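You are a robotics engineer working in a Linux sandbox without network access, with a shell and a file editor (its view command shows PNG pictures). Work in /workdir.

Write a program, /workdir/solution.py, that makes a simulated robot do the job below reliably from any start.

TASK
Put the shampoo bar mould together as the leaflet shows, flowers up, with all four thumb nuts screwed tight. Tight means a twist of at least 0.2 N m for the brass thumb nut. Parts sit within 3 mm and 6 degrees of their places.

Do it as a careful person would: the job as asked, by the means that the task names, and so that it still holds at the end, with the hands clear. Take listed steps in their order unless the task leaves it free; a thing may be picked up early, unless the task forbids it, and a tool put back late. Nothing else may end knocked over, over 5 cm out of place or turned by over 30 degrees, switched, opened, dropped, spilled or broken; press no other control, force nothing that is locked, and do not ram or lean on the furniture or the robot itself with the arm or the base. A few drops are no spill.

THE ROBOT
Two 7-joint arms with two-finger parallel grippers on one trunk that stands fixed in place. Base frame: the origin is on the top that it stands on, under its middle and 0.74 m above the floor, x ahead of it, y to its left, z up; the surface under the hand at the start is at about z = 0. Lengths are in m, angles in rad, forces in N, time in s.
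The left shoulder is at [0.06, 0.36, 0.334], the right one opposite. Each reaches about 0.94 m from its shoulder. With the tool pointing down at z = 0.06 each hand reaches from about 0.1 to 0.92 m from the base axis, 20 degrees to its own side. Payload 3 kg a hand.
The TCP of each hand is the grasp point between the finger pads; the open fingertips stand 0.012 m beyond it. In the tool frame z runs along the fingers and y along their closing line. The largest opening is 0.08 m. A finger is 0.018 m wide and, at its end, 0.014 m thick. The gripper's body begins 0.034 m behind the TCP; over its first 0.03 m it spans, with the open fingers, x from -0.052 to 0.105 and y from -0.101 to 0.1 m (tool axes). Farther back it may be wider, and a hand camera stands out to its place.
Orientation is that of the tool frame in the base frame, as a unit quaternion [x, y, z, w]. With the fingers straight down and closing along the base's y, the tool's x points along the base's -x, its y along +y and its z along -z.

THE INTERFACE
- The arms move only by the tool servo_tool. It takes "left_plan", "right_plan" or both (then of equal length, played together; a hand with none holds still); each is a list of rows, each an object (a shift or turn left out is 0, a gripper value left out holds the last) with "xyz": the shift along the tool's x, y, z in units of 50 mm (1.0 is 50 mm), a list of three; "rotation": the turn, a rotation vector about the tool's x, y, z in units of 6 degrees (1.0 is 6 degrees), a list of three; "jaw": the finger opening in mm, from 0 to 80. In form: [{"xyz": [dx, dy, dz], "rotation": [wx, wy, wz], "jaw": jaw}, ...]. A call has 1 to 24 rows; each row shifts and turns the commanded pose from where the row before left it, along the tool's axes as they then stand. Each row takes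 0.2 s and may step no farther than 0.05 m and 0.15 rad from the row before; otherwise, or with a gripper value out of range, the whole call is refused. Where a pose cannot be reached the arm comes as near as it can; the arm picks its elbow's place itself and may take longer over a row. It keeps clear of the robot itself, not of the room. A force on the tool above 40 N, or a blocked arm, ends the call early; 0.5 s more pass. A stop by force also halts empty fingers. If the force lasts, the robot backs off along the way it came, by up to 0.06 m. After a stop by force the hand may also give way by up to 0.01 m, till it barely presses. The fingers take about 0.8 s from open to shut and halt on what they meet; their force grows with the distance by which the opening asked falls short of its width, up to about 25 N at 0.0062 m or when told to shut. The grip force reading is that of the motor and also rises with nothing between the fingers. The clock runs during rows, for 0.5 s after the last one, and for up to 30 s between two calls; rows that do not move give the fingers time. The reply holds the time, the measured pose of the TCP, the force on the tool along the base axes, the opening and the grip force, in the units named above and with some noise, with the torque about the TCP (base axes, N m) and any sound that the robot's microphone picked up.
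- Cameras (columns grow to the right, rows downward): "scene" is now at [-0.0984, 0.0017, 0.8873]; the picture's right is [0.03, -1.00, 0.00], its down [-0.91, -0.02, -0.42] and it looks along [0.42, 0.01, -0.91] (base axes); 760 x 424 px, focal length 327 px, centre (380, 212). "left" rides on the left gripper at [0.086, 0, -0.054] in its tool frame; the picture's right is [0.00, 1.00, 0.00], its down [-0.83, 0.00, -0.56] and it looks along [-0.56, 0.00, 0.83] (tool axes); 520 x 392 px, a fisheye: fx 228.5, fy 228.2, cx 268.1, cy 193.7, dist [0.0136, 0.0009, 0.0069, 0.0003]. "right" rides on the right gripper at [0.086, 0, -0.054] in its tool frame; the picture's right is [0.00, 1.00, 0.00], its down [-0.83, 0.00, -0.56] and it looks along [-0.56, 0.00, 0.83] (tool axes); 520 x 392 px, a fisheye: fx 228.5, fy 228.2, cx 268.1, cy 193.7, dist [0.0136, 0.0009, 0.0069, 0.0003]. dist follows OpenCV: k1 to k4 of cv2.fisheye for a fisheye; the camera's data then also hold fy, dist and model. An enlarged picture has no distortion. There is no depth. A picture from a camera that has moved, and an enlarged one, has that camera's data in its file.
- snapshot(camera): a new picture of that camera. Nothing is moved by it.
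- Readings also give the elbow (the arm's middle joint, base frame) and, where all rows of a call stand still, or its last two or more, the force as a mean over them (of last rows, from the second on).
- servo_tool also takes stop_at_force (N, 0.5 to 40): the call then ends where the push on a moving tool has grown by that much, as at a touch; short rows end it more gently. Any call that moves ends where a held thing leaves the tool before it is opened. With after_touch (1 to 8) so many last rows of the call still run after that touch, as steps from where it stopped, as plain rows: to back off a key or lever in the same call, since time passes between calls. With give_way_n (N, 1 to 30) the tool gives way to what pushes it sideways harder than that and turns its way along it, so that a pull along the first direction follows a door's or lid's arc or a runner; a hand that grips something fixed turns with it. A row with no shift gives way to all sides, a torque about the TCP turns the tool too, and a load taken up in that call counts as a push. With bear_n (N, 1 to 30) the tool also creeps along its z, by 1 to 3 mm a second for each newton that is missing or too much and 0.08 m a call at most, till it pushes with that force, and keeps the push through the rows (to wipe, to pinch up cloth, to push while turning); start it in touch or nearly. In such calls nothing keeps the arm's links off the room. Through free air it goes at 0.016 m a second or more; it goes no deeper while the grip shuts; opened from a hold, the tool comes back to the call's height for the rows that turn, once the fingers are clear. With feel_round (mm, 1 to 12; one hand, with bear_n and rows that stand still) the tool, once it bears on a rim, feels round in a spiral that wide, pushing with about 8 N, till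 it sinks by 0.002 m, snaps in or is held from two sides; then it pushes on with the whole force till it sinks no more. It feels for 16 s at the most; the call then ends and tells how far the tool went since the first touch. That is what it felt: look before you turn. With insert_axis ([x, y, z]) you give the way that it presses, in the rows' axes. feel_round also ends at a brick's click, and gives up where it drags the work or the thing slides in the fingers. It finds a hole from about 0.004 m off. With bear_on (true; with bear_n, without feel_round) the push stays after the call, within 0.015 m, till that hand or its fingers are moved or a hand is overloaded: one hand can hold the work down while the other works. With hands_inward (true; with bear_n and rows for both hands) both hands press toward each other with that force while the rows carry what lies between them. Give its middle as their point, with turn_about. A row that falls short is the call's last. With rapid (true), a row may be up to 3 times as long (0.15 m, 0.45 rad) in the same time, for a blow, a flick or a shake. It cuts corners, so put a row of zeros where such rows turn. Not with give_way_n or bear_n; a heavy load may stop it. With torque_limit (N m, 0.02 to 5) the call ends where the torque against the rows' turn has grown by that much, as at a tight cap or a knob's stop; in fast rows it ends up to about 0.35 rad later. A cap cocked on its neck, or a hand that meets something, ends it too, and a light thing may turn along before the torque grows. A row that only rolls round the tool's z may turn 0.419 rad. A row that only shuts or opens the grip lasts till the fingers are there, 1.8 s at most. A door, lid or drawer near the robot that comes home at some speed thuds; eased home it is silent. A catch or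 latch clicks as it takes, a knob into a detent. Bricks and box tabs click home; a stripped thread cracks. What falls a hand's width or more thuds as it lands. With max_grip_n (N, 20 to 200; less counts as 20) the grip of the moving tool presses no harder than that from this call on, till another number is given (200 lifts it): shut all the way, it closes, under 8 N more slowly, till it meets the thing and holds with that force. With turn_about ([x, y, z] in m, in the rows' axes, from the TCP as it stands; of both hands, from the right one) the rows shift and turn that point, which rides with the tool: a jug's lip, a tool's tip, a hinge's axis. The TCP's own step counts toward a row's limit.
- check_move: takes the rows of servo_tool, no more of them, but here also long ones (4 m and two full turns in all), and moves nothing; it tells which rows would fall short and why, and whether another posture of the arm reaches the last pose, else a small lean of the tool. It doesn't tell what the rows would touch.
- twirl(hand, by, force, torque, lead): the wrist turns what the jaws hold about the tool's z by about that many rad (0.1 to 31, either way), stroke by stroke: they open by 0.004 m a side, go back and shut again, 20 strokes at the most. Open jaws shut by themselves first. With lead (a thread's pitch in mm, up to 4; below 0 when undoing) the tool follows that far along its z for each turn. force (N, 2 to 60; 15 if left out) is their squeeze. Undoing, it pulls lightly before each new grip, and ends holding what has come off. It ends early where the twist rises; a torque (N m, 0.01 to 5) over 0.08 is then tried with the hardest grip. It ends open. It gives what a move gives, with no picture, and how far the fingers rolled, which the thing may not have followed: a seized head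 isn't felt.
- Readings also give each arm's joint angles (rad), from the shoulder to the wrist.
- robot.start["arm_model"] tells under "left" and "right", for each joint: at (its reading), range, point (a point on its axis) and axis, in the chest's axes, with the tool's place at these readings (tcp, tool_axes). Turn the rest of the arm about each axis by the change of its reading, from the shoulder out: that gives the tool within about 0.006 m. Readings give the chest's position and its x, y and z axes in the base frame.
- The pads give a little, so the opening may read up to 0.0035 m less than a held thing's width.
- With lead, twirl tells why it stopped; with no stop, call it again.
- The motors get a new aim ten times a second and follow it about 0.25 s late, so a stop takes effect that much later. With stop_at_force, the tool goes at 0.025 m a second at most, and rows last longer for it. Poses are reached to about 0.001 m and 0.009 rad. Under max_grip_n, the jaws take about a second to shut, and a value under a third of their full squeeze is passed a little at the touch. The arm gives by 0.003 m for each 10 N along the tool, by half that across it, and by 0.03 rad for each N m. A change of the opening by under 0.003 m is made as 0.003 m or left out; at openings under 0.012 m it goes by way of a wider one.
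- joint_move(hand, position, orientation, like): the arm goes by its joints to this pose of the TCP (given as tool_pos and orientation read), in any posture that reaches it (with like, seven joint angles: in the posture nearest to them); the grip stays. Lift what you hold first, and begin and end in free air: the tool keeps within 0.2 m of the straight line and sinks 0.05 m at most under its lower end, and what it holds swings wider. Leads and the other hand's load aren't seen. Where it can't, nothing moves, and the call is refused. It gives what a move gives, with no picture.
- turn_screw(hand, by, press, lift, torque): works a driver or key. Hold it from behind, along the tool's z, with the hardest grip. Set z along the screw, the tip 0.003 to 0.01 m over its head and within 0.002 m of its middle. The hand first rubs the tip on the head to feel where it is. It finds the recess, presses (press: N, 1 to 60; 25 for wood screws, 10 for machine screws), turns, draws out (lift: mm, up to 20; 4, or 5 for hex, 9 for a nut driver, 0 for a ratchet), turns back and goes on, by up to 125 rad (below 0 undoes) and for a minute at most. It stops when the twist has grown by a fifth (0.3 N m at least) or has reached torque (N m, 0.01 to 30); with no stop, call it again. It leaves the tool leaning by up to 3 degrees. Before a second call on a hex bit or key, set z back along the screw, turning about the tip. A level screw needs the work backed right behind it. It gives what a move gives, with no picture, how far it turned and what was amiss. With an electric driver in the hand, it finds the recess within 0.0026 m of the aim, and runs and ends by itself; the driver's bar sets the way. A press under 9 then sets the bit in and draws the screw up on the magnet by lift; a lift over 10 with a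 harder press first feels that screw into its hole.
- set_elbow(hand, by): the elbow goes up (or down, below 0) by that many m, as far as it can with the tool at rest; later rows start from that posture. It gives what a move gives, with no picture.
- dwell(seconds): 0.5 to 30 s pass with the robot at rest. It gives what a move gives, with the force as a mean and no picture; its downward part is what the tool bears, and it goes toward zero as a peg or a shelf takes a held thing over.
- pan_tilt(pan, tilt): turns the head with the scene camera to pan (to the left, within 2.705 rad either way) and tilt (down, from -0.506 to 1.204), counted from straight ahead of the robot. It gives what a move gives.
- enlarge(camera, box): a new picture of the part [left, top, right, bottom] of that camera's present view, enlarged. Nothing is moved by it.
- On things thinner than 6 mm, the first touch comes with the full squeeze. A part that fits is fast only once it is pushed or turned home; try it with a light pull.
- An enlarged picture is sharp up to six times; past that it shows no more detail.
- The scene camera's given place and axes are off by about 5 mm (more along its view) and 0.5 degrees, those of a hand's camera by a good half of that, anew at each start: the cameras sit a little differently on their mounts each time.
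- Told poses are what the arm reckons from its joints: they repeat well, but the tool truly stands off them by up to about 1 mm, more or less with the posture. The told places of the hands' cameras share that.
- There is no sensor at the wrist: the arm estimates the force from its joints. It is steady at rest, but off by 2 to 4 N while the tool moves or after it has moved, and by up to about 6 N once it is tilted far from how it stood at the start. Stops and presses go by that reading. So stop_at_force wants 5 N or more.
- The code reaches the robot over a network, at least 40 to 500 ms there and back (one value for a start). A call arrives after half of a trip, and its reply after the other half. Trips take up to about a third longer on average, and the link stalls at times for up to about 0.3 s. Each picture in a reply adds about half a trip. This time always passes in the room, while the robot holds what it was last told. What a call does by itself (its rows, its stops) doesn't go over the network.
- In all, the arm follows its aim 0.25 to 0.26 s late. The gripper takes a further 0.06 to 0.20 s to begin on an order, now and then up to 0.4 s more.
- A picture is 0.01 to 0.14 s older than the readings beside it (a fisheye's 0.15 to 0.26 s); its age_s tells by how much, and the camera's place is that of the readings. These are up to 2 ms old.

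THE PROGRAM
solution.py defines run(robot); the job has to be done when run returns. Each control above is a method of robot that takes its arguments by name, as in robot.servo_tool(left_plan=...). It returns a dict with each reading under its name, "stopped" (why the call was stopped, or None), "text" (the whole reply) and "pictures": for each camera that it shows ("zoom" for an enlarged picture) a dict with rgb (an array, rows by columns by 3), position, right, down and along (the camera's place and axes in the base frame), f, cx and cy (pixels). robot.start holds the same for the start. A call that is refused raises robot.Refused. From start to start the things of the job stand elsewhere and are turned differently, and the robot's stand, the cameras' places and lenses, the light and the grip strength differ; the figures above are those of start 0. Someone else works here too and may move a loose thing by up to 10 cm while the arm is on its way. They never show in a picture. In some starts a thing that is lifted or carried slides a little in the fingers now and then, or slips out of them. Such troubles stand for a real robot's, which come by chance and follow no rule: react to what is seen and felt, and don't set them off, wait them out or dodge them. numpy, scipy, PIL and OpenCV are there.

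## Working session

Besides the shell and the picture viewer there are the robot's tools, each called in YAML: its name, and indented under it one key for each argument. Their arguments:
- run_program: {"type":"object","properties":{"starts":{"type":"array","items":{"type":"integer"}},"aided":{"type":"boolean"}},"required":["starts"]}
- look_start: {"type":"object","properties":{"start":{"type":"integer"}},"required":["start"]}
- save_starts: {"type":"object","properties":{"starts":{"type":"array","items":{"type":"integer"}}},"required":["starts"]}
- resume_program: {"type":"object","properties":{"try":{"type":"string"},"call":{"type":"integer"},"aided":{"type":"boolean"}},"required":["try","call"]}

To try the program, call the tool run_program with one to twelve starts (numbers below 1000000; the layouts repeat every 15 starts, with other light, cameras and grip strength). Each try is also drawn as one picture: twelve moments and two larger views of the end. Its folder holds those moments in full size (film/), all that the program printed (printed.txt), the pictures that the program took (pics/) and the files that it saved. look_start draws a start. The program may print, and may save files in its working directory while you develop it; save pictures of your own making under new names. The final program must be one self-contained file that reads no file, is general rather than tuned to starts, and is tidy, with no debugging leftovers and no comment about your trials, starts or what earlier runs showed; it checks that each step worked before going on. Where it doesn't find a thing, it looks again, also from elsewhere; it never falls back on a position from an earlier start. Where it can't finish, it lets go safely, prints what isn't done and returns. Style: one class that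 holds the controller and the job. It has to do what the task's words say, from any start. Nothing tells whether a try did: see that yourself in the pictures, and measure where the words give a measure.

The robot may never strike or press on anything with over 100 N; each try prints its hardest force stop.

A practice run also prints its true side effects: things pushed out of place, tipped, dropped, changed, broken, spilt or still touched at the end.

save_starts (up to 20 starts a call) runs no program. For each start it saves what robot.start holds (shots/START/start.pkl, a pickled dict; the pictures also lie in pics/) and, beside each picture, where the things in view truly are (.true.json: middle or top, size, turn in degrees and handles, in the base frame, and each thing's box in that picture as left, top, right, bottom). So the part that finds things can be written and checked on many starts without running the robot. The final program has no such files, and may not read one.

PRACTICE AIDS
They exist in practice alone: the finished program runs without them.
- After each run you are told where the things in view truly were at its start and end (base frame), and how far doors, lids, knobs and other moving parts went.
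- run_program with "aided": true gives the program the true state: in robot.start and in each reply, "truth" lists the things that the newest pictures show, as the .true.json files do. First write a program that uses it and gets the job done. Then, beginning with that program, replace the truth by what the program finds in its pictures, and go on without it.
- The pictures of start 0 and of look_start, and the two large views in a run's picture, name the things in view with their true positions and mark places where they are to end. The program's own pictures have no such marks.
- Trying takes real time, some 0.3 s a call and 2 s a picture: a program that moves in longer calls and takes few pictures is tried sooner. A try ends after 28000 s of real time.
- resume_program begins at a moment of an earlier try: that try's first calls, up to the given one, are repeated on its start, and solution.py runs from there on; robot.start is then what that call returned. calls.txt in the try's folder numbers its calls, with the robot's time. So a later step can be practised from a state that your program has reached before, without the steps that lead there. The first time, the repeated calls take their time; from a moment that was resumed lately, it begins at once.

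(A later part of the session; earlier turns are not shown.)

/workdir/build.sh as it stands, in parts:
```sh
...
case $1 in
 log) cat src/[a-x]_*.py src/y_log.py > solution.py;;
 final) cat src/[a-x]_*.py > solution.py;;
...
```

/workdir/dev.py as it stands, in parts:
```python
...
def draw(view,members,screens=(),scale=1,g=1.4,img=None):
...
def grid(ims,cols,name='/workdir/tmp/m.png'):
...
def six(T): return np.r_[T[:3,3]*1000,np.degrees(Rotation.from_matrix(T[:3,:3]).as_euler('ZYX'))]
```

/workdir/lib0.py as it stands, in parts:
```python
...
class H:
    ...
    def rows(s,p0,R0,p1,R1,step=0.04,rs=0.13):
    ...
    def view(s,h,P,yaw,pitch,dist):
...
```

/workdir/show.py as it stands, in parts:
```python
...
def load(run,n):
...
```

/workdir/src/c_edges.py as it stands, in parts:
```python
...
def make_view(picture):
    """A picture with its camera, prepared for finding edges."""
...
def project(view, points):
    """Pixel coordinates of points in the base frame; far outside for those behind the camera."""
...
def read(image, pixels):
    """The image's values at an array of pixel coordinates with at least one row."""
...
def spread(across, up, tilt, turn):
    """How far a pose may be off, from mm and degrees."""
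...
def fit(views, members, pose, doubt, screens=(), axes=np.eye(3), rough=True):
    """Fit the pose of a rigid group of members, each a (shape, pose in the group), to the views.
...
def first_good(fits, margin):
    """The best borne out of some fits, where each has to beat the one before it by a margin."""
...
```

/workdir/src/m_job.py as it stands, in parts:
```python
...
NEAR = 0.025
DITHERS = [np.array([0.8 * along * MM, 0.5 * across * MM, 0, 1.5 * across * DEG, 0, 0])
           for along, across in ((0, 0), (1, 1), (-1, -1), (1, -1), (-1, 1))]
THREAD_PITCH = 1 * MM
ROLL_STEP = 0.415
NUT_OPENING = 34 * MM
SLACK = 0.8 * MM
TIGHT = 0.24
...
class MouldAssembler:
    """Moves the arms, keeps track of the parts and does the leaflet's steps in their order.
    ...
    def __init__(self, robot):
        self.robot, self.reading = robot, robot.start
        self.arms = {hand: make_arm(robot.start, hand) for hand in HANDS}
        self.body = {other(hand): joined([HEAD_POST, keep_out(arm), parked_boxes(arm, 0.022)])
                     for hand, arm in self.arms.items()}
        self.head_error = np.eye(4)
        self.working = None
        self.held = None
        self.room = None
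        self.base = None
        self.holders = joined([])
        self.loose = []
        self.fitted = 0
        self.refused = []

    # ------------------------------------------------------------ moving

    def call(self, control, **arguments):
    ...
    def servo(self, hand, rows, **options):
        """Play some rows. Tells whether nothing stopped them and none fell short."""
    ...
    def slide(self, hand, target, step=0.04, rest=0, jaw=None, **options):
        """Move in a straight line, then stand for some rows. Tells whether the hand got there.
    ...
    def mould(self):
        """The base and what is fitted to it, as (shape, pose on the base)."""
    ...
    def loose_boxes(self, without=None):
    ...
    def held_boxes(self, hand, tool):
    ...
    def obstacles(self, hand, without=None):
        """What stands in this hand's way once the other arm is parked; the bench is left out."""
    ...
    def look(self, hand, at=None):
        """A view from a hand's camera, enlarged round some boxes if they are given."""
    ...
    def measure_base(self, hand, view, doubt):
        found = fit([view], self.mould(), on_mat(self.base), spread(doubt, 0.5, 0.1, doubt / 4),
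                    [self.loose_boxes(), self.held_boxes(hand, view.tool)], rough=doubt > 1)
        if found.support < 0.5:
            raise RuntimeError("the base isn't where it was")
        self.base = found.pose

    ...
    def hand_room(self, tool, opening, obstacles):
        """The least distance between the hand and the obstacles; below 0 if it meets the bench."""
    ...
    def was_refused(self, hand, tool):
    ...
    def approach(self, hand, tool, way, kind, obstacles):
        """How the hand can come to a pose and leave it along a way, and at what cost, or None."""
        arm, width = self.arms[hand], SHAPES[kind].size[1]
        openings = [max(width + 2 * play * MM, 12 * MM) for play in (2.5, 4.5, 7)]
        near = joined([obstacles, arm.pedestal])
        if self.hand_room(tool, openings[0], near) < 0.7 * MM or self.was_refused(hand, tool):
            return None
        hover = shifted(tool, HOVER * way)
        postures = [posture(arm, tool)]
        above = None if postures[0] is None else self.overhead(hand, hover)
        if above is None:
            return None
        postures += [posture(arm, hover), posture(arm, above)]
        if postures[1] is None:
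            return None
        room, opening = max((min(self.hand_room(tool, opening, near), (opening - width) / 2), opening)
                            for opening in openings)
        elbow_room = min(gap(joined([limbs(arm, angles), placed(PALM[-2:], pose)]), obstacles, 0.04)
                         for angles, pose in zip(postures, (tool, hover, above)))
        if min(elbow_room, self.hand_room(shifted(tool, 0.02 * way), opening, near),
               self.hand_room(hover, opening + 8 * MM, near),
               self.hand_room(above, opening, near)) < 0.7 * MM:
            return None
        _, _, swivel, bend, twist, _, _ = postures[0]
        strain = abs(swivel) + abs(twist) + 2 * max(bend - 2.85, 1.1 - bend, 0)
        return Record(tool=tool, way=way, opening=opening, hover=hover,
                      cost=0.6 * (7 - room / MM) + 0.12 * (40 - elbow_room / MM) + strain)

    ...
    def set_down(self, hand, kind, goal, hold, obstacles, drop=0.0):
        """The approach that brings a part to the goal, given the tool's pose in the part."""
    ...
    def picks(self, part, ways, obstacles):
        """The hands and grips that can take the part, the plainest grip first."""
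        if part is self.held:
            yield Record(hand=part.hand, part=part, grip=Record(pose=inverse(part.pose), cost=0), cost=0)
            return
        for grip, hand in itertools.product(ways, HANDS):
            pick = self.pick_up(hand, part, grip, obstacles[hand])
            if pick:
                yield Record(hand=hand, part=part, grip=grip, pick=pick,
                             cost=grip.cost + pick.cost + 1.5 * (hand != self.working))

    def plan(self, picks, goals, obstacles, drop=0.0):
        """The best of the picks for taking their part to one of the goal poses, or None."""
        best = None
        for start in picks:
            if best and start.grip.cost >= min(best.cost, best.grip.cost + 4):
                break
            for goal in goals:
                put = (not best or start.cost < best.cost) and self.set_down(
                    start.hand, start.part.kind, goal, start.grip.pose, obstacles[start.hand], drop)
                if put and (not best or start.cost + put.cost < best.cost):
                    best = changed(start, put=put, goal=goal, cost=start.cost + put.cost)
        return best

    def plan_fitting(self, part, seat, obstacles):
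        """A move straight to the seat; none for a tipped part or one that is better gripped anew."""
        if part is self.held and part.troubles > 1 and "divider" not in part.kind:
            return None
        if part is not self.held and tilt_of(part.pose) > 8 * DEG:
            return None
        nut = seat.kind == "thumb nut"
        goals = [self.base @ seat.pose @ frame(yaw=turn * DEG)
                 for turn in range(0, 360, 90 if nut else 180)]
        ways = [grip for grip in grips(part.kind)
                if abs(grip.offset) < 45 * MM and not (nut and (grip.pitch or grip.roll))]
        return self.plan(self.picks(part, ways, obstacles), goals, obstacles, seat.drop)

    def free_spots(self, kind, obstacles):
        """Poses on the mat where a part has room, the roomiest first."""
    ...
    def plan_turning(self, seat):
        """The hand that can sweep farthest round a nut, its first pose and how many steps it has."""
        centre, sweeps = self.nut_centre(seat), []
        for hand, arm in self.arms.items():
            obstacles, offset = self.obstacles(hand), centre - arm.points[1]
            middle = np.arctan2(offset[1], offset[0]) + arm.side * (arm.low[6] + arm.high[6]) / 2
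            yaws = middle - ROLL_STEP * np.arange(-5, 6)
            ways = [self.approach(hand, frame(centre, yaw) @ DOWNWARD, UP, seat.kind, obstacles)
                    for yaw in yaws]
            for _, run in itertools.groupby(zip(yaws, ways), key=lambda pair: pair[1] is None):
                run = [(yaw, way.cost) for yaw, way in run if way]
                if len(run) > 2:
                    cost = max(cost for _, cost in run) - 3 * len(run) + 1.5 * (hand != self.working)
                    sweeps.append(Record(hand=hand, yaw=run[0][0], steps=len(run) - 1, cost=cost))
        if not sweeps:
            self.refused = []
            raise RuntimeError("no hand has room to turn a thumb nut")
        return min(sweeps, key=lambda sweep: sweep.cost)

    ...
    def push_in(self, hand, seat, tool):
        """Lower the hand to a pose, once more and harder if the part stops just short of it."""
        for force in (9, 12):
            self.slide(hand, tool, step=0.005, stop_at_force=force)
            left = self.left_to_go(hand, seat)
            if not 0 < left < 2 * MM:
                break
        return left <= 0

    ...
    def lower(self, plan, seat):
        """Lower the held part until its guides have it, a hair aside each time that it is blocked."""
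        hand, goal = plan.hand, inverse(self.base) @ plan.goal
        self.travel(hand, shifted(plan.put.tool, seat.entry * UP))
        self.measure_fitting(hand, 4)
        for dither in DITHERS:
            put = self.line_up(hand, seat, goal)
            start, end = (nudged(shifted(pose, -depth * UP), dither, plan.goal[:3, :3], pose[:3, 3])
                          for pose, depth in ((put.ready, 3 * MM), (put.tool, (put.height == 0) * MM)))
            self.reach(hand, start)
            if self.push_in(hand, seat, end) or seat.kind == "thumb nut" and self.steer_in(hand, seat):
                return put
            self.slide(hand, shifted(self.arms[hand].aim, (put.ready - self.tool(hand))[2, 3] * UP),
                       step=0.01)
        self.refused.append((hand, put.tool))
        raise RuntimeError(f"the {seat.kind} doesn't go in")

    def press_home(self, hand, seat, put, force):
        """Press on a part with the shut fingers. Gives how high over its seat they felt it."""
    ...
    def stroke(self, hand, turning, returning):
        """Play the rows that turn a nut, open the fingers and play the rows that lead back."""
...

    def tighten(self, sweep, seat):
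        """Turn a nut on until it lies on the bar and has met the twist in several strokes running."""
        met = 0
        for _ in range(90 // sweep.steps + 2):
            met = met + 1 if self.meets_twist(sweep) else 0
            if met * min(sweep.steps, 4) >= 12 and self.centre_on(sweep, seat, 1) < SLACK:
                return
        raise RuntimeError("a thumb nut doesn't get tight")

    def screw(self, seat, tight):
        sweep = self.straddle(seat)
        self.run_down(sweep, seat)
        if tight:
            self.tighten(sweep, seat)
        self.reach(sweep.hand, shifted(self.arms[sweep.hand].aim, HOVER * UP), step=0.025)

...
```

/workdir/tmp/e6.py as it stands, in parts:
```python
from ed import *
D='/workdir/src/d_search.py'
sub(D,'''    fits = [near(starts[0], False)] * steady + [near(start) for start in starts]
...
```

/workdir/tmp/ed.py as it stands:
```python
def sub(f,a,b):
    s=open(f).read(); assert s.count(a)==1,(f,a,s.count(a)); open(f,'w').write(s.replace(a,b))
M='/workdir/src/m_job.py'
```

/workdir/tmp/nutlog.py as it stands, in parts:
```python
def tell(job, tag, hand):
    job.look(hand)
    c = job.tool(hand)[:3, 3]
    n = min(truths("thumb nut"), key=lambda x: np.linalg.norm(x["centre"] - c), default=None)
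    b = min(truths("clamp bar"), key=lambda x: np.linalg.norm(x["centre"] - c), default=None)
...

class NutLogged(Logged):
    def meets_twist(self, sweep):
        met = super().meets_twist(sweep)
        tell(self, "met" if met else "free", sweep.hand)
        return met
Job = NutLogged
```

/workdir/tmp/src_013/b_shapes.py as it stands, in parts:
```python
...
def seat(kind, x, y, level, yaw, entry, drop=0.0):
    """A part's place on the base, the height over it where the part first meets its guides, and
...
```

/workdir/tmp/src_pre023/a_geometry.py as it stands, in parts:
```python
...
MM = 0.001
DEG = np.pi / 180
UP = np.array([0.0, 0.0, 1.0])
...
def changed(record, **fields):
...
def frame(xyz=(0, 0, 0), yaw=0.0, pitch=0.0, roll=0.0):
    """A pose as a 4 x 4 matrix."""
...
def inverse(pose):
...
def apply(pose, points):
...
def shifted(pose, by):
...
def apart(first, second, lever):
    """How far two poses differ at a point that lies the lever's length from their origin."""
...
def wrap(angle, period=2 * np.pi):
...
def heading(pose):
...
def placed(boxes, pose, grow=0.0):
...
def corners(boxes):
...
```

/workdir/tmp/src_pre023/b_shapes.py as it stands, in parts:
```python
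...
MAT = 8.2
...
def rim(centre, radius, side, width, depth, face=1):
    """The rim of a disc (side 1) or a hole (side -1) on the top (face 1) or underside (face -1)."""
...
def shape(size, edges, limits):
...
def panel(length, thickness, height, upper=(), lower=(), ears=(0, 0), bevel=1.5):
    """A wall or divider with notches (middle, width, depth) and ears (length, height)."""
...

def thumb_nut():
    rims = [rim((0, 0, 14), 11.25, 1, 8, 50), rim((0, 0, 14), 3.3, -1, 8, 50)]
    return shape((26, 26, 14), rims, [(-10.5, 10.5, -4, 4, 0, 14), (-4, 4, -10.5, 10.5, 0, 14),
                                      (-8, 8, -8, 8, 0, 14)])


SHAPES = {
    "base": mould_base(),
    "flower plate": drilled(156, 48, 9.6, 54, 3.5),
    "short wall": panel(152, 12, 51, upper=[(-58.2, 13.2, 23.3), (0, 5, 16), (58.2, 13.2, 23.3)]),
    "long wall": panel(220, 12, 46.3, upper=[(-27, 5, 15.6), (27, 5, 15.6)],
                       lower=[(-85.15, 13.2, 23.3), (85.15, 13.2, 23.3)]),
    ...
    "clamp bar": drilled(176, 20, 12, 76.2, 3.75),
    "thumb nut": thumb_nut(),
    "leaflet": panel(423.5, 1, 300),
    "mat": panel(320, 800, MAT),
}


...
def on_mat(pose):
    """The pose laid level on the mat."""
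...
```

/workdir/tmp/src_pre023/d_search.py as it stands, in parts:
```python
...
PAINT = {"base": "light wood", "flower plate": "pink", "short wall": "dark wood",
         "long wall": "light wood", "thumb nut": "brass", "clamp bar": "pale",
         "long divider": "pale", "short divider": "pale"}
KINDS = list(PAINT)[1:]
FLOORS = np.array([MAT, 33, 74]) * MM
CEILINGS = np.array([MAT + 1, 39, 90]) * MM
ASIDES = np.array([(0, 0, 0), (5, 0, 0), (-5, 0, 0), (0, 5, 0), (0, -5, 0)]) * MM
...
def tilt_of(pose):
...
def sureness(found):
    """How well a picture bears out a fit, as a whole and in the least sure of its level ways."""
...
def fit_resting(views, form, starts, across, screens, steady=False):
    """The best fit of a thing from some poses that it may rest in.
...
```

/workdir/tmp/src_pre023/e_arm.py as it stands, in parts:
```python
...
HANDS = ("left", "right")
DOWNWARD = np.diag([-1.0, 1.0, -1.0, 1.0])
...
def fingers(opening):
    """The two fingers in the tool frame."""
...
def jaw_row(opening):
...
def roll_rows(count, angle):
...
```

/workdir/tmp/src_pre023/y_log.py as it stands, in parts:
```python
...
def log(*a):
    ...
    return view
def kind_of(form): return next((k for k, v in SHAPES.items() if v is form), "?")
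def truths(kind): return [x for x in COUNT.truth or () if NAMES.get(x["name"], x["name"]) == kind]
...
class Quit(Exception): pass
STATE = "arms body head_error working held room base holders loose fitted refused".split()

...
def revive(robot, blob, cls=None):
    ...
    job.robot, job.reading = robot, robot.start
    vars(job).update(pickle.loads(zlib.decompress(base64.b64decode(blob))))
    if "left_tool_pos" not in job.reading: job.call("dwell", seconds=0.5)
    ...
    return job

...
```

```bash
cd /workdir && export PYTHONPATH=$PYTHONPATH:.:tmp OMP_NUM_THREADS=1; cat > tmp/e2.py <<'EOF'
from ed import *
sub(M,'''        found = fit([view], self.mould(), on_mat(self.base), spread(doubt, 0.5, 0.1, doubt / 4),
                    [self.loose_boxes(), self.held_boxes(hand, view.tool)], rough=doubt > 1)
        if found.support < 0.5:
''','''        """Correct the base's pose. It may have been turned, and may tip over the mat's edge."""
        def near(start, *doubts):
            return fit([view], self.mould(), start, spread(*doubts),
                       [self.loose_boxes(), self.held_boxes(hand, view.tool)], rough=doubts[0] > 1)

        found = near(on_mat(self.base), doubt, 0.5, 0.1, doubt / 4)
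        if found.support < 0.65:
            found = first_good([found, near(self.base, 2, 0.5, 0.5, 1), near(self.base, 8, 0.5, 0.5, 6)], 0.04)
        if found.support < 0.5:
''')
EOF
python tmp/e2.py
cat > tmp/bb.py <<'EOF'
# benchmark of measure_base on logged views
from show import *
import re
def one(run):
    L=open(run+'/log.txt').read().split('\n'); F=pickle.load(open(run+'/fits.pkl','rb')); rows=[]; prev=None
    for l in L:
        m=re.match(r'\s+fit#(\d+) v(\d+) measure_base.* sup (\S+)',l)
        if not m or int(m[1])>=len(F): continue
        f=F[int(m[1])]
        if float(m[3])>=0.66: prev=None; continue
        n,pose,sc=f['views'][0]; p=load(run,n); v=make_view(p); v.pose=pose; v.screens=sc; v.tool=pose
        job=MouldAssembler.__new__(MouldAssembler); job.fitted=len(f['members'])-1; job.base=f['pose']
        job.loose_boxes=lambda: f['screens'][0]; job.held_boxes=lambda *a: f['screens'][1]
        try: job.measure_base('left',v,round(f['doubt'][0]*1000)); ok=True
        except RuntimeError: ok=False
        x=[x for x in p['truth'] if x['name']=='mould base']
        if not x: continue
        x=x[0]
        def err(P): return np.r_[(x['centre']-apply(P,SHAPES['base'].middle+0.0352*UP))*1000,wrap(x['yaw']-heading(P)/DEG,180),tilt_of(P)/DEG].round(1)
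        if apart(job.base,f['result'],0.1)>0.3*MM or not ok: print(run[-3:],n,ok,'old sup',m[3],err(f['result']),'new',err(job.base),'tilt',x['tilt'])
for run in sorted(glob.glob('/workdir/runs/022*')): one(run)
EOF
python tmp/bb.py
```

```text
157 177 True old sup 0.59 [-0.3 -1.3 -1.4  0.2  0.3] new [-0.5  0.3  1.2 -0.2  1.2] tilt 1
157 187 False old sup 0.22 [-31.5  33.6  -1.  -21.1   0. ] new [-32.1  33.2  -1.2 -21.1   0. ] tilt 1
157 192 True old sup 0.65 [0.3 0.3 0.6 0.3 0.5] new [0.3 0.3 0.8 0.2 1.1] tilt 1
157 193 True old sup 0.64 [ 0.1 -0.3 -0.5  0.3  0.2] new [0.6 0.2 1.1 0.3 1. ] tilt 1
157 197 True old sup 0.42 [-4.   6.6 -1.7 -3.2  0.1] new [-0.1 -0.1  0.6  0.6  1.1] tilt 1
157 202 True old sup 0.64 [-0.1 -0.5  0.9  0.7  0.5] new [-0.1 -0.5  1.2  0.5  1.2] tilt 1
157 203 True old sup 0.64 [-0.3 -0.6 -0.2  0.6  0.4] new [ 0.1 -0.3  0.7  0.6  1.1] tilt 1
157 207 True old sup 0.31 [-0.1  1.6 -0.8 -2.3  0.1] new [-0.3  0.2  0.8  0.2  1.1] tilt 1
157 212 True old sup 0.64 [0.  0.2 0.8 0.1 0.5] new [-0.   0.2  1.1 -0.1  1.2] tilt 1
157 213 True old sup 0.63 [ 0.  -0.2  0.   0.2  0.4] new [ 0.2 -0.2  0.3  0.1  1.2] tilt 1
157 214 True old sup 0.45 [ 1.2  0.1 -0.2 -0.6  0.2] new [-1.2  0.4  0.8 -0.4  1. ] tilt 1
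157 219 True old sup 0.63 [ 0.2  0.3  0.6 -0.2  0.5] new [-0.1  0.3  0.9 -0.5  1.3] tilt 1
157 220 True old sup 0.65 [-0.2  0.3 -0.1 -0.2  0.5] new [ 0.   0.5  0.6 -0.3  1.2] tilt 1
157 224 True old sup 0.43 [ 1.6 -0.2 -0.8 -0.8  0.2] new [ 0.  -0.   0.6 -0.2  1.2] tilt 1
157 229 True old sup 0.62 [ 0.4 -0.2  0.6  0.   0.5] new [-0.  -0.2  0.7 -0.3  1.3] tilt 1
157 230 True old sup 0.62 [-0.2 -0.5 -0.5  0.   0.4] new [ 0.1 -0.1  0.5 -0.1  1.2] tilt 1
157 234 True old sup 0.58 [-1.2 -0.4 -0.9  0.2  0.5] new [-0.7 -0.2  0.5  0.3  1.2] tilt 1
157 235 True old sup 0.54 [-3.6 -0.5  0.1  0.3  0.6] new [-0.9 -1.3  1.   0.4  1.5] tilt 1
157 236 True old sup 0.53 [-2.1 -0.7 -0.7  0.2  0.4] new [-1.1 -0.9  0.7  0.2  1.6] tilt 1
157 242 True old sup 0.59 [-1.1 -0.6 -0.2 -0.3  0.1] new [-0.3 -0.8  0.6 -0.5  1.3] tilt 1
157 243 True old sup 0.49 [-0.3 -1.3 -1.2 -0.1  0.4] new [-1.2 -0.8 -0.   0.1  1.4] tilt 1
161 114 True old sup 0.63 [-0.7  1.5  0.4  0.3  0.4] new [-0.9  1.1 -1.   0.2  1.7] tilt 1
161 115 True old sup 0.59 [-1.1  1.6 -0.3  0.6  0.1] new [-1.6  1.  -0.7  0.4  1.9] tilt 1
```

```bash
cd /workdir && export PYTHONPATH=$PYTHONPATH:.:tmp OMP_NUM_THREADS=1; cat > tmp/e3.py <<'EOF'
from ed import *
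sub(M,'''DITHERS = [np.array([0.8 * along * MM, 0.5 * across * MM, 0, 1.5 * across * DEG, 0, 0])
           for along, across in ((0, 0), (1, 1), (-1, -1), (1, -1), (-1, 1))]
''','''DITHERS = [np.array([0.8 * along * MM, 0.5 * across * MM, 0, 1.5 * across * DEG, 0, 0])
           for along, across in ((0, 0), (0.6, 0.5), (-0.6, -0.5), (-1, 1), (1, -1), (0, 0.25), (0, -0.25),
                                 (-0.6, 0.75), (0.6, -0.75))]
''')
sub(M,'''        for force in (9, 12):
            self.slide(hand, tool, step=0.005, stop_at_force=force)
''','''        for force in (8, 13):
            self.slide(hand, tool, step=0.002, stop_at_force=force)
''')
sub(M,'''        if part is self.held and part.troubles > 1 and "divider" not in part.kind:
''','''        if part is self.held and part.troubles > 1:
''')
sub(M,'''        self.refused.append((hand, put.tool))
        raise RuntimeError(f"the {seat.kind} doesn't go in")
''','''        self.refused.append((hand, put.tool))
        self.held.troubles += 1
        raise RuntimeError(f"the {seat.kind} doesn't go in")
''')
sub(M,''' < 0.7 * MM or self.was_refused(hand, tool):
''',''' < 0.7 * MM:
''')
sub(M,'''            if pick:
                yield Record(hand=hand''','''            if pick and not self.was_refused(hand, pick.tool):
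                yield Record(hand=hand''')
sub(M,'''                if put and (not best or start.cost + put.cost < best.cost):
''','''                if (put and not self.was_refused(start.hand, put.tool)
                        and (not best or start.cost + put.cost < best.cost)):
''')
sub(M,'''            ways = [self.approach(hand, frame(centre, yaw) @ DOWNWARD, UP, seat.kind, obstacles)
                    for yaw in yaws]
''','''            ways = [None if self.was_refused(hand, tool) else self.approach(hand, tool, UP, seat.kind, obstacles)
                    for tool in (frame(centre, yaw) @ DOWNWARD for yaw in yaws)]
''')
a=open(M).read()
i=a.index('    def meets_twist'); j=a.index('    def screw(')
new='''    def twist(self, sweep):
        """Give a nut one slow stroke, and count it if the nut stalls at once with the twist asked for.

        The twist is felt only roughly, so the stroke then goes on, till the fingers slip on the nut.
        """
        hand, start, step = sweep.hand, self.arms[sweep.hand].aim, ROLL_STEP / 2
        self.servo(hand, [jaw_row(0)])
        met = not self.servo(hand, roll_rows(2 * sweep.steps - 2, step), torque_limit=TIGHT)
        freely = wrap(heading(start) - heading(self.tool(hand)) - 2) + 2
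        more = int(np.clip(round(2 * sweep.steps - freely / step), 1, 8))
        rolled = freely + more * step
        self.stalls = self.stalls + min(sweep.steps, 4) / 4 * (freely < 60 * DEG) if met else 0
        self.twisted += rolled
        count = int(rolled / ROLL_STEP) + 1
        self.stroke(hand, roll_rows(more, step), roll_rows(count, -rolled / count))
        self.arms[hand].aim = self.tool(hand)

    def tighten(self, sweep, seat):
        """Turn a nut on by two turns at least, until it lies on the bar and has stalled several times."""
        for _ in range(120 // sweep.steps + 2):
            self.twist(sweep)
            if self.centre_on(sweep, seat, 1) < 2 * SLACK and self.stalls >= 3 and self.twisted > 4 * np.pi:
                self.stalls = self.twisted = 0
                return
        raise RuntimeError("a thumb nut doesn't get tight")

'''
open(M,'w').write(a[:i]+new+a[j:])
sub(M,'''        self.refused = []

    # ------------------------------------------------------------ moving''','''        self.refused = []
        self.stalls = self.twisted = 0

    # ------------------------------------------------------------ moving''')
Y='src/y_log.py'
sub(Y,'fitted refused".split()','fitted refused stalls twisted".split()')
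sub(Y,'''    vars(job).update(pickle.loads(''','''    job.stalls = job.twisted = 0
    vars(job).update(pickle.loads(''')
sub(Y,'if v is form), "?")','if v.edges is form.edges), "?")')
sub('tmp/nutlog.py','''    def meets_twist(self, sweep):
        met = super().meets_twist(sweep)
        tell(self, "met" if met else "free", sweep.hand)
        return met
''','''    def tighten(self, sweep, seat):
        self.tightening = True
        try: super().tighten(sweep, seat)
        finally: self.tightening = False
    def centre_on(self, sweep, seat, doubt):
        height = super().centre_on(sweep, seat, doubt)
        if getattr(self, "tightening", False): tell(self, "stalls %.2f twisted %.0f" % (self.stalls, self.twisted / DEG), sweep.hand)
        return height
''')
sub('tmp/nutlog.py','''    job.look(hand)
''','')
EOF
python tmp/e3.py; ls runs/022_start161/*.pkl | grep state | tail -5; grep -E "MISHAP|TAKE|DONE|SURVEY|RECOVERY" runs/022_start161/log.txt | tail -22 | cut -c1-220
```

```text
runs/022_start161/state318.pkl
runs/022_start161/state343.pkl
runs/022_start161/state364.pkl
runs/022_start161/state378.pkl
runs/022_start161/state448.pkl
TAKE clamp bar [469.1 502.3   8.2 157.2   0.2  -0. ] left grip [16.5  0.  16.1  0.  12.   0. ] roll 0 cost 6.5 open 34/34 drop 0.0 goal [202.2 139.4  75.  -97.9  -0.3   0. ]
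DONE fill clamp bar fitted 10 call 318 t 445 real 199 s
TAKE clamp bar [ 318.5 -153.7    8.1   90.     0.    -0.4] left grip [ 14.   0.  17. 180.   0.   0.] roll 0 cost 4.5 open 34/34 drop 0.0 goal [399.1 110.3  75.1  81.7  -0.2  -0.2]
DONE fill clamp bar fitted 11 call 343 t 475 real 122 s
TAKE thumb nut [ 279.8 -163.7    8.2   -0.    -0.    -0. ] left grip [ 0.   0.  14.5  0.   0.   0. ] roll 0 cost 0.3 open 40/40 drop 0.0 goal [190.8  64.8  86.4 -98.2  -0.1  -0.1]
DONE fill thumb nut fitted 12 call 364 t 501 real 106 s
DONE screw thumb nut fitted 12 call 378 t 536 real 178 s
TAKE thumb nut [298.8 -27.    8.2   0.   -0.    0. ] right grip [ 0.   0.  14.5 90.   0.   0. ] roll 0 cost 4.0 open 40/40 drop 0.0 goal [213.4 213.7  86.9  -8.6  -0.    0.1]
MISHAP the hand was held up on its way [([0.299, -0.027, 0.015], -128.0, 0), ([0.192, -0.1, 0.007], 158.0, 0), ([0.19, 0.063, 0.095], -45.0, 1), ([0.2, -0.165, 0.007], 92.0, 0)]
SURVEY missing []
TAKE thumb nut [267.4  -6.9   8.2   0.    0.   -0. ] right grip [  0.    0.   14.5 105.    0.    0. ] roll 0 cost 2.2 open 40/40 drop 0.0 goal [212.1 214.3  86.2  -7.9  -0.6   0.3]
MISHAP the thumb nut isn't seen in the hand [([0.213, 0.219, 0.113], -140.0, 170), ([0.192, -0.1, 0.007], 158.0, 0), ([0.19, 0.062, 0.095], -45.0, 1), ([0.2, -0.165, 0.007], 92.0, 0)]
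SURVEY missing []
MISHAP the thumb nut isn't seen in the hand [([0.211, 0.218, 0.205], -140.0, 170), ([0.192, -0.1, 0.007], 158.0, 0), ([0.19, 0.062, 0.095], -45.0, 1), ([0.2, -0.165, 0.007], 92.0, 0)]
SURVEY missing []
MISHAP no thumb nut is found that can be taken [([0.538, -0.386, 0.592], 116.0, 150), ([0.192, -0.1, 0.007], 158.0, 0), ([0.19, 0.062, 0.095], -45.0, 1), ([0.2, -0.165, 0.007], 92.0, 0)]
SURVEY missing []
MISHAP no thumb nut is found that can be taken [([0.538, -0.386, 0.592], 116.0, 150), ([0.192, -0.1, 0.007], 158.0, 0), ([0.19, 0.062, 0.095], -45.0, 1), ([0.2, -0.165, 0.007], 92.0, 0)]
SURVEY missing []
MISHAP no thumb nut is found that can be taken [([0.538, -0.386, 0.592], 116.0, 150), ([0.192, -0.1, 0.007], 158.0, 0), ([0.19, 0.062, 0.095], -45.0, 1), ([0.2, -0.165, 0.007], 92.0, 0)]
DONE fill thumb nut fitted 12 call 448 t 602 real 301 s
DONE clear_away  fitted 12 call 448 t 602 real 0 s
```

```bash
cd /workdir && export PYTHONPATH=$PYTHONPATH:.:tmp OMP_NUM_THREADS=1; awk '/^TAKE thumb nut \[298.8/{f=1} f{print} /MISHAP/&&f{exit}' runs/022_start161/log.txt | cut -c1-200; cat > tmp/p161.py <<'EOF'
from dev import *
st=pickle.load(open('runs/022_start161/state448.pkl','rb'))
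job=MouldAssembler.__new__(MouldAssembler); vars(job).update(st)
h=job.held; print(h.kind,h.hand,six(inverse(h.pose)@DOWNWARD),six(h.lay))
around={hand:job.obstacles(hand) for hand in HANDS}
spots=job.free_spots(h.kind,around['left']); print(len(spots))
for s in spots[:3]:
    tool=s@inverse(h.pose)
    print(six(s), job.hand_room(tool,0.031,around[h.hand]), corners(placed(fingers(0.031),tool))[...,2].min(), job.set_down(h.hand,h.kind,s,inverse(h.pose),around[h.hand]) is not None)
EOF
python tmp/p161.py
```

```text
TAKE thumb nut [298.8 -27.    8.2   0.   -0.    0. ] right grip [ 0.   0.  14.5 90.   0.   0. ] roll 0 cost 4.0 open 40/40 drop 0.0 goal [213.4 213.7  86.9  -8.6  -0.    0.1]
  379 537.8s servo l [191.2  63.1 210.1   7.3   0.    0. ] w 34.3 F [-1.6 -0.4 -0.3] T [0.0, -0.08, -0.03]  
  380 541.0s joint l [533.9 387.3 598.4  -2.4   4.6  -8.8] w 34.3 F [0.4 1.2 0.9] T [-0.09, -0.04, -0.06]  
  381 544.4s joint r [299.  -27.1 210.6  89.8   0.1   0.1] w 25.9 F [ 0.5  3.1 -0.2] T [-0.36, 0.14, -0.09]  
  382 545.9s servo r [299.5 -27.1  83.   89.8   0.2   0.1] w 48.1 F [0.8 1.  1.2] T [-0.25, 0.23, 0.1]  
    fit#360 v116 measure_loose thumb nut [299.7 -27.4   8.3   0.   -0.    0. ] d [ 0.9 -0.5  0.   0.  -0.  -0. ] sup 0.58 sure 0.40 n 46 truth-est [-0.7  0.4 -0.3] yaw 52.0 tilt 0
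    fit#361 v116 measure_loose thumb nut [299.6 -27.5   8.3  -0.   -0.    0. ] d [ 9.9 -0.   0.1  0.  -0.  -0. ] sup 0.61 sure 0.45 n 46 truth-est [-0.6  0.5 -0.3] yaw 52.0 tilt 0
    fit#362 v116 measure_loose thumb nut [299.6 -27.5   8.3   0.   -0.    0. ] d [ 5.  -0.1  0.   0.  -0.   0. ] sup 0.59 sure 0.43 n 46 truth-est [-0.6  0.5 -0.3] yaw 52.0 tilt 0
    fit#363 v116 measure_loose thumb nut [299.7 -27.5   8.3  -0.   -0.    0. ] d [-5. -0.  0.  0. -0. -0.] sup 0.60 sure 0.44 n 45 truth-est [-0.7  0.5 -0.3] yaw 52.0 tilt 0
    fit#364 v116 measure_loose thumb nut [299.8 -27.5   8.3  -0.   -0.    0. ] d [-9.9 -0.   0.   0.  -0.  -0. ] sup 0.60 sure 0.44 n 45 truth-est [-0.8  0.5 -0.3] yaw 52.0 tilt 0
  384 547.5s servo r [299.7 -27.9  47.6  89.8   0.2   0.1] w 40.0 F [-0.5  1.3 -0.3] T [-0.17, -0.11, -0.05]  
    fit#365 v117 measure_loose thumb nut [299.8 -28.    8.3   0.   -0.    0. ] d [ 0.1 -0.6  0.  -0.  -0.  -0. ] sup 0.89 sure 0.86 n 49 truth-est [-0.8  1.  -0.3] yaw 52.0 tilt 0
    fit#366 v117 measure_loose thumb nut [299.8 -28.    8.3  -0.   -0.   -0. ] d [ 0.1 -0.5  0.  -0.  -0.  -0. ] sup 0.87 sure 0.84 n 49 truth-est [-0.8  1.  -0.3] yaw 52.0 tilt 0
  386 549.2s servo r [300.1 -28.1  22.7  89.8   0.1   0.1] w 40.0 F [2.2 2.2 0.1] T [-0.25, 0.32, -0.03] {'stop_at_force': 8} 
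  387 550.4s servo r [300.  -28.   22.9  89.8   0.2   0.1] w 24.3 F [ 1.4  0.8 -1. ] T [-0.15, 0.2, -0.09]  
  388 551.7s servo r [300.2 -27.9  37.9  89.8   0.2   0.1] w 24.3 F [ 1.1  2.  -1.6] T [-0.25, 0.17, -0.1] {'stop_at_force': 15} 
  389 552.9s servo r [299.6 -28.4  82.9  89.8   0.    0. ] w 0.0 F [ 0.8  2.2 -0.7] T [-0.21, 0.07, -0.14]  STOP stopped in row 2 (right hand): the held thing left the tool; the commanded pose is now 
MISHAP the hand was held up on its way [([0.299, -0.027, 0.015], -128.0, 0), ([0.192, -0.1, 0.007], 158.0, 0), ([0.19, 0.063, 0.095], -45.0, 1), ([0.2, -0.165, 0.007], 92.0, 0)]
thumb nut right [  1.16  -3.04  13.4  105.01 -14.79   0.06] [270.02 -10.55   8.04  -0.    -0.    -0.09]
82
[288.29 -53.65   8.2   -0.06   0.     0.  ] -1.0 0.007670986703220865 False
[328.29 -53.69   8.2   -0.06   0.     0.  ] -1.0 0.007670986703220865 False
[368.29 -53.73   8.2   -0.06   0.     0.  ] -1.0 0.007670986703220865 False
```

```bash
cd /workdir && export PYTHONPATH=$PYTHONPATH:.:tmp OMP_NUM_THREADS=1; cat tmp/slips.py; python tmp/slips.py 2>&1 | cut -c1-200 | tail -40
```

```text
import glob,re,pickle,os
for run in sorted(glob.glob('runs/0*')):
    if not os.path.exists(run+'/log.txt'): continue
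    L=open(run+'/log.txt').read().split('\n'); kind=None
    for i,l in enumerate(L):
        if l.startswith('TAKE'): kind=l[5:].split(' [')[0]
        if 'left the tool' in l and 'STOP' in l:
            m=re.match(r'\s+(\d+) \S+ (\w+) \w \[([^\]]*)\]',l)
            if not m: continue
            pos=[float(x) for x in m.group(3).split()][:3]
            v=next((re.search(r' v(\d+)',x).group(1) for x in L[i:] if x.strip().startswith('fit#') and re.search(r' v(\d+)',x)),None)
            tr=None
            if v and os.path.exists(f'{run}/v{int(v):03d}.pkl'):
                t=pickle.load(open(f'{run}/v{int(v):03d}.pkl','rb')).get('truth') or []
                tr=[([round(c*1000) for c in x['centre']],x['tilt']) for x in t if kind and kind in x['name']]
            print(run[5:],m.group(1),m.group(2),kind,[round(p) for p in pos],tr)
013_start13 44 servo flower plate [428, -148, 41] None
018_start124 69 servo flower plate [514, -162, 85] [([317, 70, 33], 0), ([478, -158, 13], 0)]
018_start126 60 joint flower plate [388, -4, 242] [([284, 98, 33], 0), ([465, -6, 13], 0)]
019_start135 64 joint flower plate [366, 42, 232] [([301, 78, 33], 0), ([395, 47, 38], 14)]
019_start144 207 servo long divider [487, 124, 118] [([493, 113, 31], 0)]
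019_start149 38 joint flower plate [357, 72, 211] [([359, 64, 33], 0), ([428, -148, 13], 0)]
019_start149 83 servo flower plate [329, 106, 62] [([359, 64, 33], 0), ([329, 106, 40], 7)]
022_start150 167 joint long wall [363, 272, 211] [([293, 48, 51], 0), ([367, 311, 14], 90)]
022_start156 253 servo clamp bar [308, -190, 85] [([436, 521, 10], 25), ([310, -163, 14], 0)]
022_start157 37 servo flower plate [429, -71, 208] [([428, -70, 13], 0), ([428, -148, 13], 0)]
022_start157 77 joint flower plate [397, -81, 235] [([282, 74, 33], 0), ([393, -72, 13], 0)]
022_start157 159 servo long wall [370, 326, 207] [([368, 280, 31], 0), ([370, 325, 31], 0)]
022_start157 804 servo thumb nut [317, 51, 100] [([195, 293, 91], 1), ([136, 153, 90], 1), ([379, 216, 95], 1), ([321, 76, 94], 1)]
022_start159 58 servo flower plate [428, -145, 85] [([317, 89, 33], 0), ([428, -150, 13], 0)]
022_start159 567 servo thumb nut [140, -193, 210] [([213, 188, 93], 0), ([63, -120, 7], 0), ([183, -289, 7], 0), ([216, 36, 93], 0)]
022_start160 504 servo thumb nut [238, 210, 83] [([256, -91, 94], 0), ([411, 107, 93], 0), ([238, 210, 15], 0), ([259, 109, 93], 0)]
022_start161 96 joint flower plate [425, -37, 228] [([297, 99, 33], 0), ([432, -12, 13], 0)]
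022_start161 290 servo clamp bar [486, 495, 41] [([470, 501, 14], 0), ([317, -153, 14], 0)]
022_start161 389 servo thumb nut [300, -28, 83] [([268, -6, 15], 180), ([192, -100, 7], 0), ([190, 63, 95], 1), ([200, -165, 7], 0)]
```

```bash
cd /workdir && export PYTHONPATH=$PYTHONPATH:.:tmp OMP_NUM_THREADS=1; python --version; cat > tmp/e4.py <<'EOF'
from ed import *
B='src/b_shapes.py'; D='src/d_search.py'
sub(B,'''def thumb_nut():
    rims = [rim((0, 0, 14), 11.25, 1, 8, 50), rim((0, 0, 14), 3.3, -1, 8, 50)]
    return shape((26, 26, 14), rims, [(-10.5, 10.5, -4, 4, 0, 14), (-4, 4, -10.5, 10.5, 0, 14),
                                      (-8, 8, -8, 8, 0, 14)])
''','''def thumb_nut(head, collar=()):
    """A nut seen from above, whose head ends at this height."""
    rims = [rim((0, 0, head), 11.25, 1, 8, 50), rim((0, 0, 14), 3.3, -1, 8, 50), *collar]
    return shape((26, 26, 14), rims, [(-10.5, 10.5, -4, 4, 0, head), (-4, 4, -10.5, 10.5, 0, head),
                                      (-8, 8, -8, 8, 0, head), (-4.5, 4.5, -4.5, 4.5, 0, 14)])


def rolled(form, angle):
    """A shape rolled about its length, with the pose that its upright frame has in the new one."""
    turn = frame(roll=angle * DEG)
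    size = np.abs(apply(turn, form.size))
    upright = shifted(turn, size * UP / 2 - apply(turn, form.middle))
    vectors = form.edges[:, :18].reshape(-1, 6, 3) @ turn[:3, :3].T
    vectors[:, 0] += upright[:3, 3]
    return Record(size=size, middle=size * UP / 2, boxes=placed(form.boxes, upright), upright=upright,
                  edges=np.column_stack([vectors.reshape(-1, 18), form.edges[:, 18]]))
''')
sub(B,'''    "thumb nut": thumb_nut(),
    "leaflet": panel(423.5, 1, 300),
    "mat": panel(320, 800, MAT),
}
''','''    "thumb nut": thumb_nut(14),
    "leaflet": panel(423.5, 1, 300),
    "mat": panel(320, 800, MAT),
}
SHAPES.update({"fallen " + kind: rolled(SHAPES[kind], 90)
               for kind in ("short wall", "long wall", "long divider", "short divider", "clamp bar")})
SHAPES["fallen flower plate"] = rolled(SHAPES["flower plate"], 180)
SHAPES["fallen thumb nut"] = changed(thumb_nut(10.5, [rim((0, 0, 14), 6.5, 1, 3, 50)]),
                                     upright=rolled(SHAPES["thumb nut"], 180).upright)


def proper(kind):
    return kind.removeprefix("fallen ")


def fallen(kind):
    return kind != proper(kind)
''')
sub(D,'''KINDS = list(PAINT)[1:]
''','''KINDS = list(PAINT)[1:]
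PAINT.update({"fallen " + kind: PAINT[kind] for kind in KINDS})
''')
EOF
python tmp/e4.py
cat > tmp/bn.py <<'EOF'
# nut lie benchmark
from show import *
import re, multiprocessing as mp
def one(run):
    L=open(run+'/log.txt').read().split('\n'); F=pickle.load(open(run+'/fits.pkl','rb')); rows=[]; last=None
    for l in L:
        m=re.match(r'\s+fit#(\d+) v(\d+) measure_loose thumb nut',l)
        if not m or int(m[1])>=len(F) or m[2]==last: continue
        last=m[2]; f=F[int(m[1])]
        n,pose,sc=f['views'][0]; p=load(run,n); v=make_view(p); v.pose=pose; v.screens=sc
        if np.linalg.norm((f['pose']-pose)[:2,3])>0.1 or round(f['doubt'][0]*1000)==3: continue
        th=[x for x in p['truth'] or [] if 'nut' in x['name']]
        if not th: continue
        x=min(th,key=lambda x:np.linalg.norm(f['pose'][:3,3]-x['centre']))
        r=[fit_resting([v],SHAPES[k],[f['pose']],5,f['screens']) for k in ('thumb nut','fallen thumb nut')]
        rows.append((run[-12:],n,(pose[2,3]-f['pose'][2,3])*1000,x['tilt'],*[q.support for q in r],*[sureness(q) for q in r]))
    return rows
if __name__=='__main__':
    runs=sorted(glob.glob('/workdir/runs/022*')+glob.glob('/workdir/runs/019*'))
    with mp.Pool(2) as p: R=sum(p.map(one,runs),[])
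    for lo,hi in ((0,110),(110,200)):
        A=np.array([r[2:] for r in R if lo<r[2]<hi and r[3]<45])
        print(lo,hi,len(A),'sup up',np.percentile(A[:,2],[0,5,50]),'fallen',np.percentile(A[:,3],[50,95,100]),'diff',np.percentile(A[:,3]-A[:,2],[50,90,97,100]),'sure diff',np.percentile(A[:,5]-A[:,4],[50,90,97,100]))
    for r in R:
        if r[3]>45 or r[5]-r[4]>0.0: print(r[:2],np.array(r[2:]))
EOF
python tmp/bn.py; grep -E "MISHAP|TAKE|SURVEY|RECOVERY" runs/022_start150/log.txt | tail -12 | cut -c1-160
```

```text
Python 3.13.15
0 110 63 sup up [0.39 0.7  0.82] fallen [0.43 0.58 0.68] diff [-0.38 -0.31 -0.06 -0.02] sure diff [-0.39 -0.28 -0.12  0.07]
110 200 116 sup up [0.39 0.49 0.71] fallen [0.41 0.53 0.62] diff [-0.31 -0.17 -0.14 -0.02] sure diff [-0.27 -0.11 -0.03  0.01]
('022_start161', 122) [132.37 180.     0.7    0.67   0.7    0.66]
('022_start161', 123) [ 97.86 180.     0.71   0.82   0.71   0.79]
TAKE long wall [368.2 326.5   7.9   0.    0.   -0. ] left grip [  0.    0.   40.3 180.    0.    0. ] roll 0 cost 0.4 open 26/26 drop 0.0 goal [320.8 161.3  27.9
MISHAP the arm was held up on its way [([0.293, 0.048, 0.051], -13.0, 0), ([0.368, 0.326, 0.031], 0.0, 0)]
SURVEY missing ['long wall']
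MISHAP no long wall is found that can be taken [([0.293, 0.048, 0.051], -13.0, 0), ([0.367, 0.311, 0.014], -3.0, 90)]
SURVEY missing ['long wall']
MISHAP no long wall is found that can be taken [([0.293, 0.048, 0.051], -13.0, 0), ([0.367, 0.311, 0.014], -3.0, 90)]
SURVEY missing ['long wall']
MISHAP no long wall is found that can be taken [([0.293, 0.048, 0.051], -13.0, 0), ([0.367, 0.311, 0.014], -3.0, 90)]
SURVEY missing ['long wall']
MISHAP no long wall is found that can be taken [([0.293, 0.048, 0.051], -13.0, 0), ([0.367, 0.311, 0.014], -3.0, 90)]
SURVEY missing ['long wall']
MISHAP no long wall is found that can be taken [([0.293, 0.048, 0.051], -13.0, 0), ([0.367, 0.311, 0.014], -3.0, 90)]
```

```bash
cd /workdir && export PYTHONPATH=$PYTHONPATH:.:tmp OMP_NUM_THREADS=1; cat > tmp/vn.py <<'EOF'
from show import *
import re
run='runs/022_start161'; F=pickle.load(open(run+'/fits.pkl','rb')); ims=[]
for nn in (117,122,123):
    f=[f for f in F if f['views'][0][0]==nn and f['members'][0][0]=='thumb nut'][0]
    n,pose,sc=f['views'][0]; p=load(run,n); v=make_view(p); v.pose=pose; v.screens=sc
    for k in (None,'thumb nut','fallen thumb nut'):
        q=fit_resting([v],SHAPES[k or 'thumb nut'],[f['pose']],5,f['screens'])
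        im=draw(v,[(SHAPES[k or 'thumb nut'],q.pose if k else shifted(q.pose,UP))],f['screens'],scale=5,g=1.8)
        c=(project(v,apply(q.pose,[0,0,0.01]))*5).astype(int); ims.append(im[c[1]-190:c[1]+190,c[0]-190:c[0]+190]); print(nn,k,six(q.pose),round(q.support,2))
grid(ims,3)
EOF
python tmp/vn.py
```

```text
117 None [299.81 -28.     8.31  -0.    -0.03  -0.01] 0.88
117 thumb nut [299.81 -28.     8.31  -0.    -0.03  -0.01] 0.88
117 fallen thumb nut [300.21 -24.22   8.51   0.    -0.02   0.18] 0.46
122 None [270.29 -10.64   8.27  -0.     0.05   0.08] 0.7
122 thumb nut [270.29 -10.64   8.27  -0.     0.05   0.08] 0.7
122 fallen thumb nut [268.95  -7.26   8.27  -0.     0.01   0.04] 0.67
123 None [270.02 -10.52   8.03   0.    -0.    -0.09] 0.71
123 thumb nut [270.02 -10.52   8.03   0.    -0.    -0.09] 0.71
123 fallen thumb nut [269.08  -7.46   8.37   0.     0.11   0.11] 0.82
```

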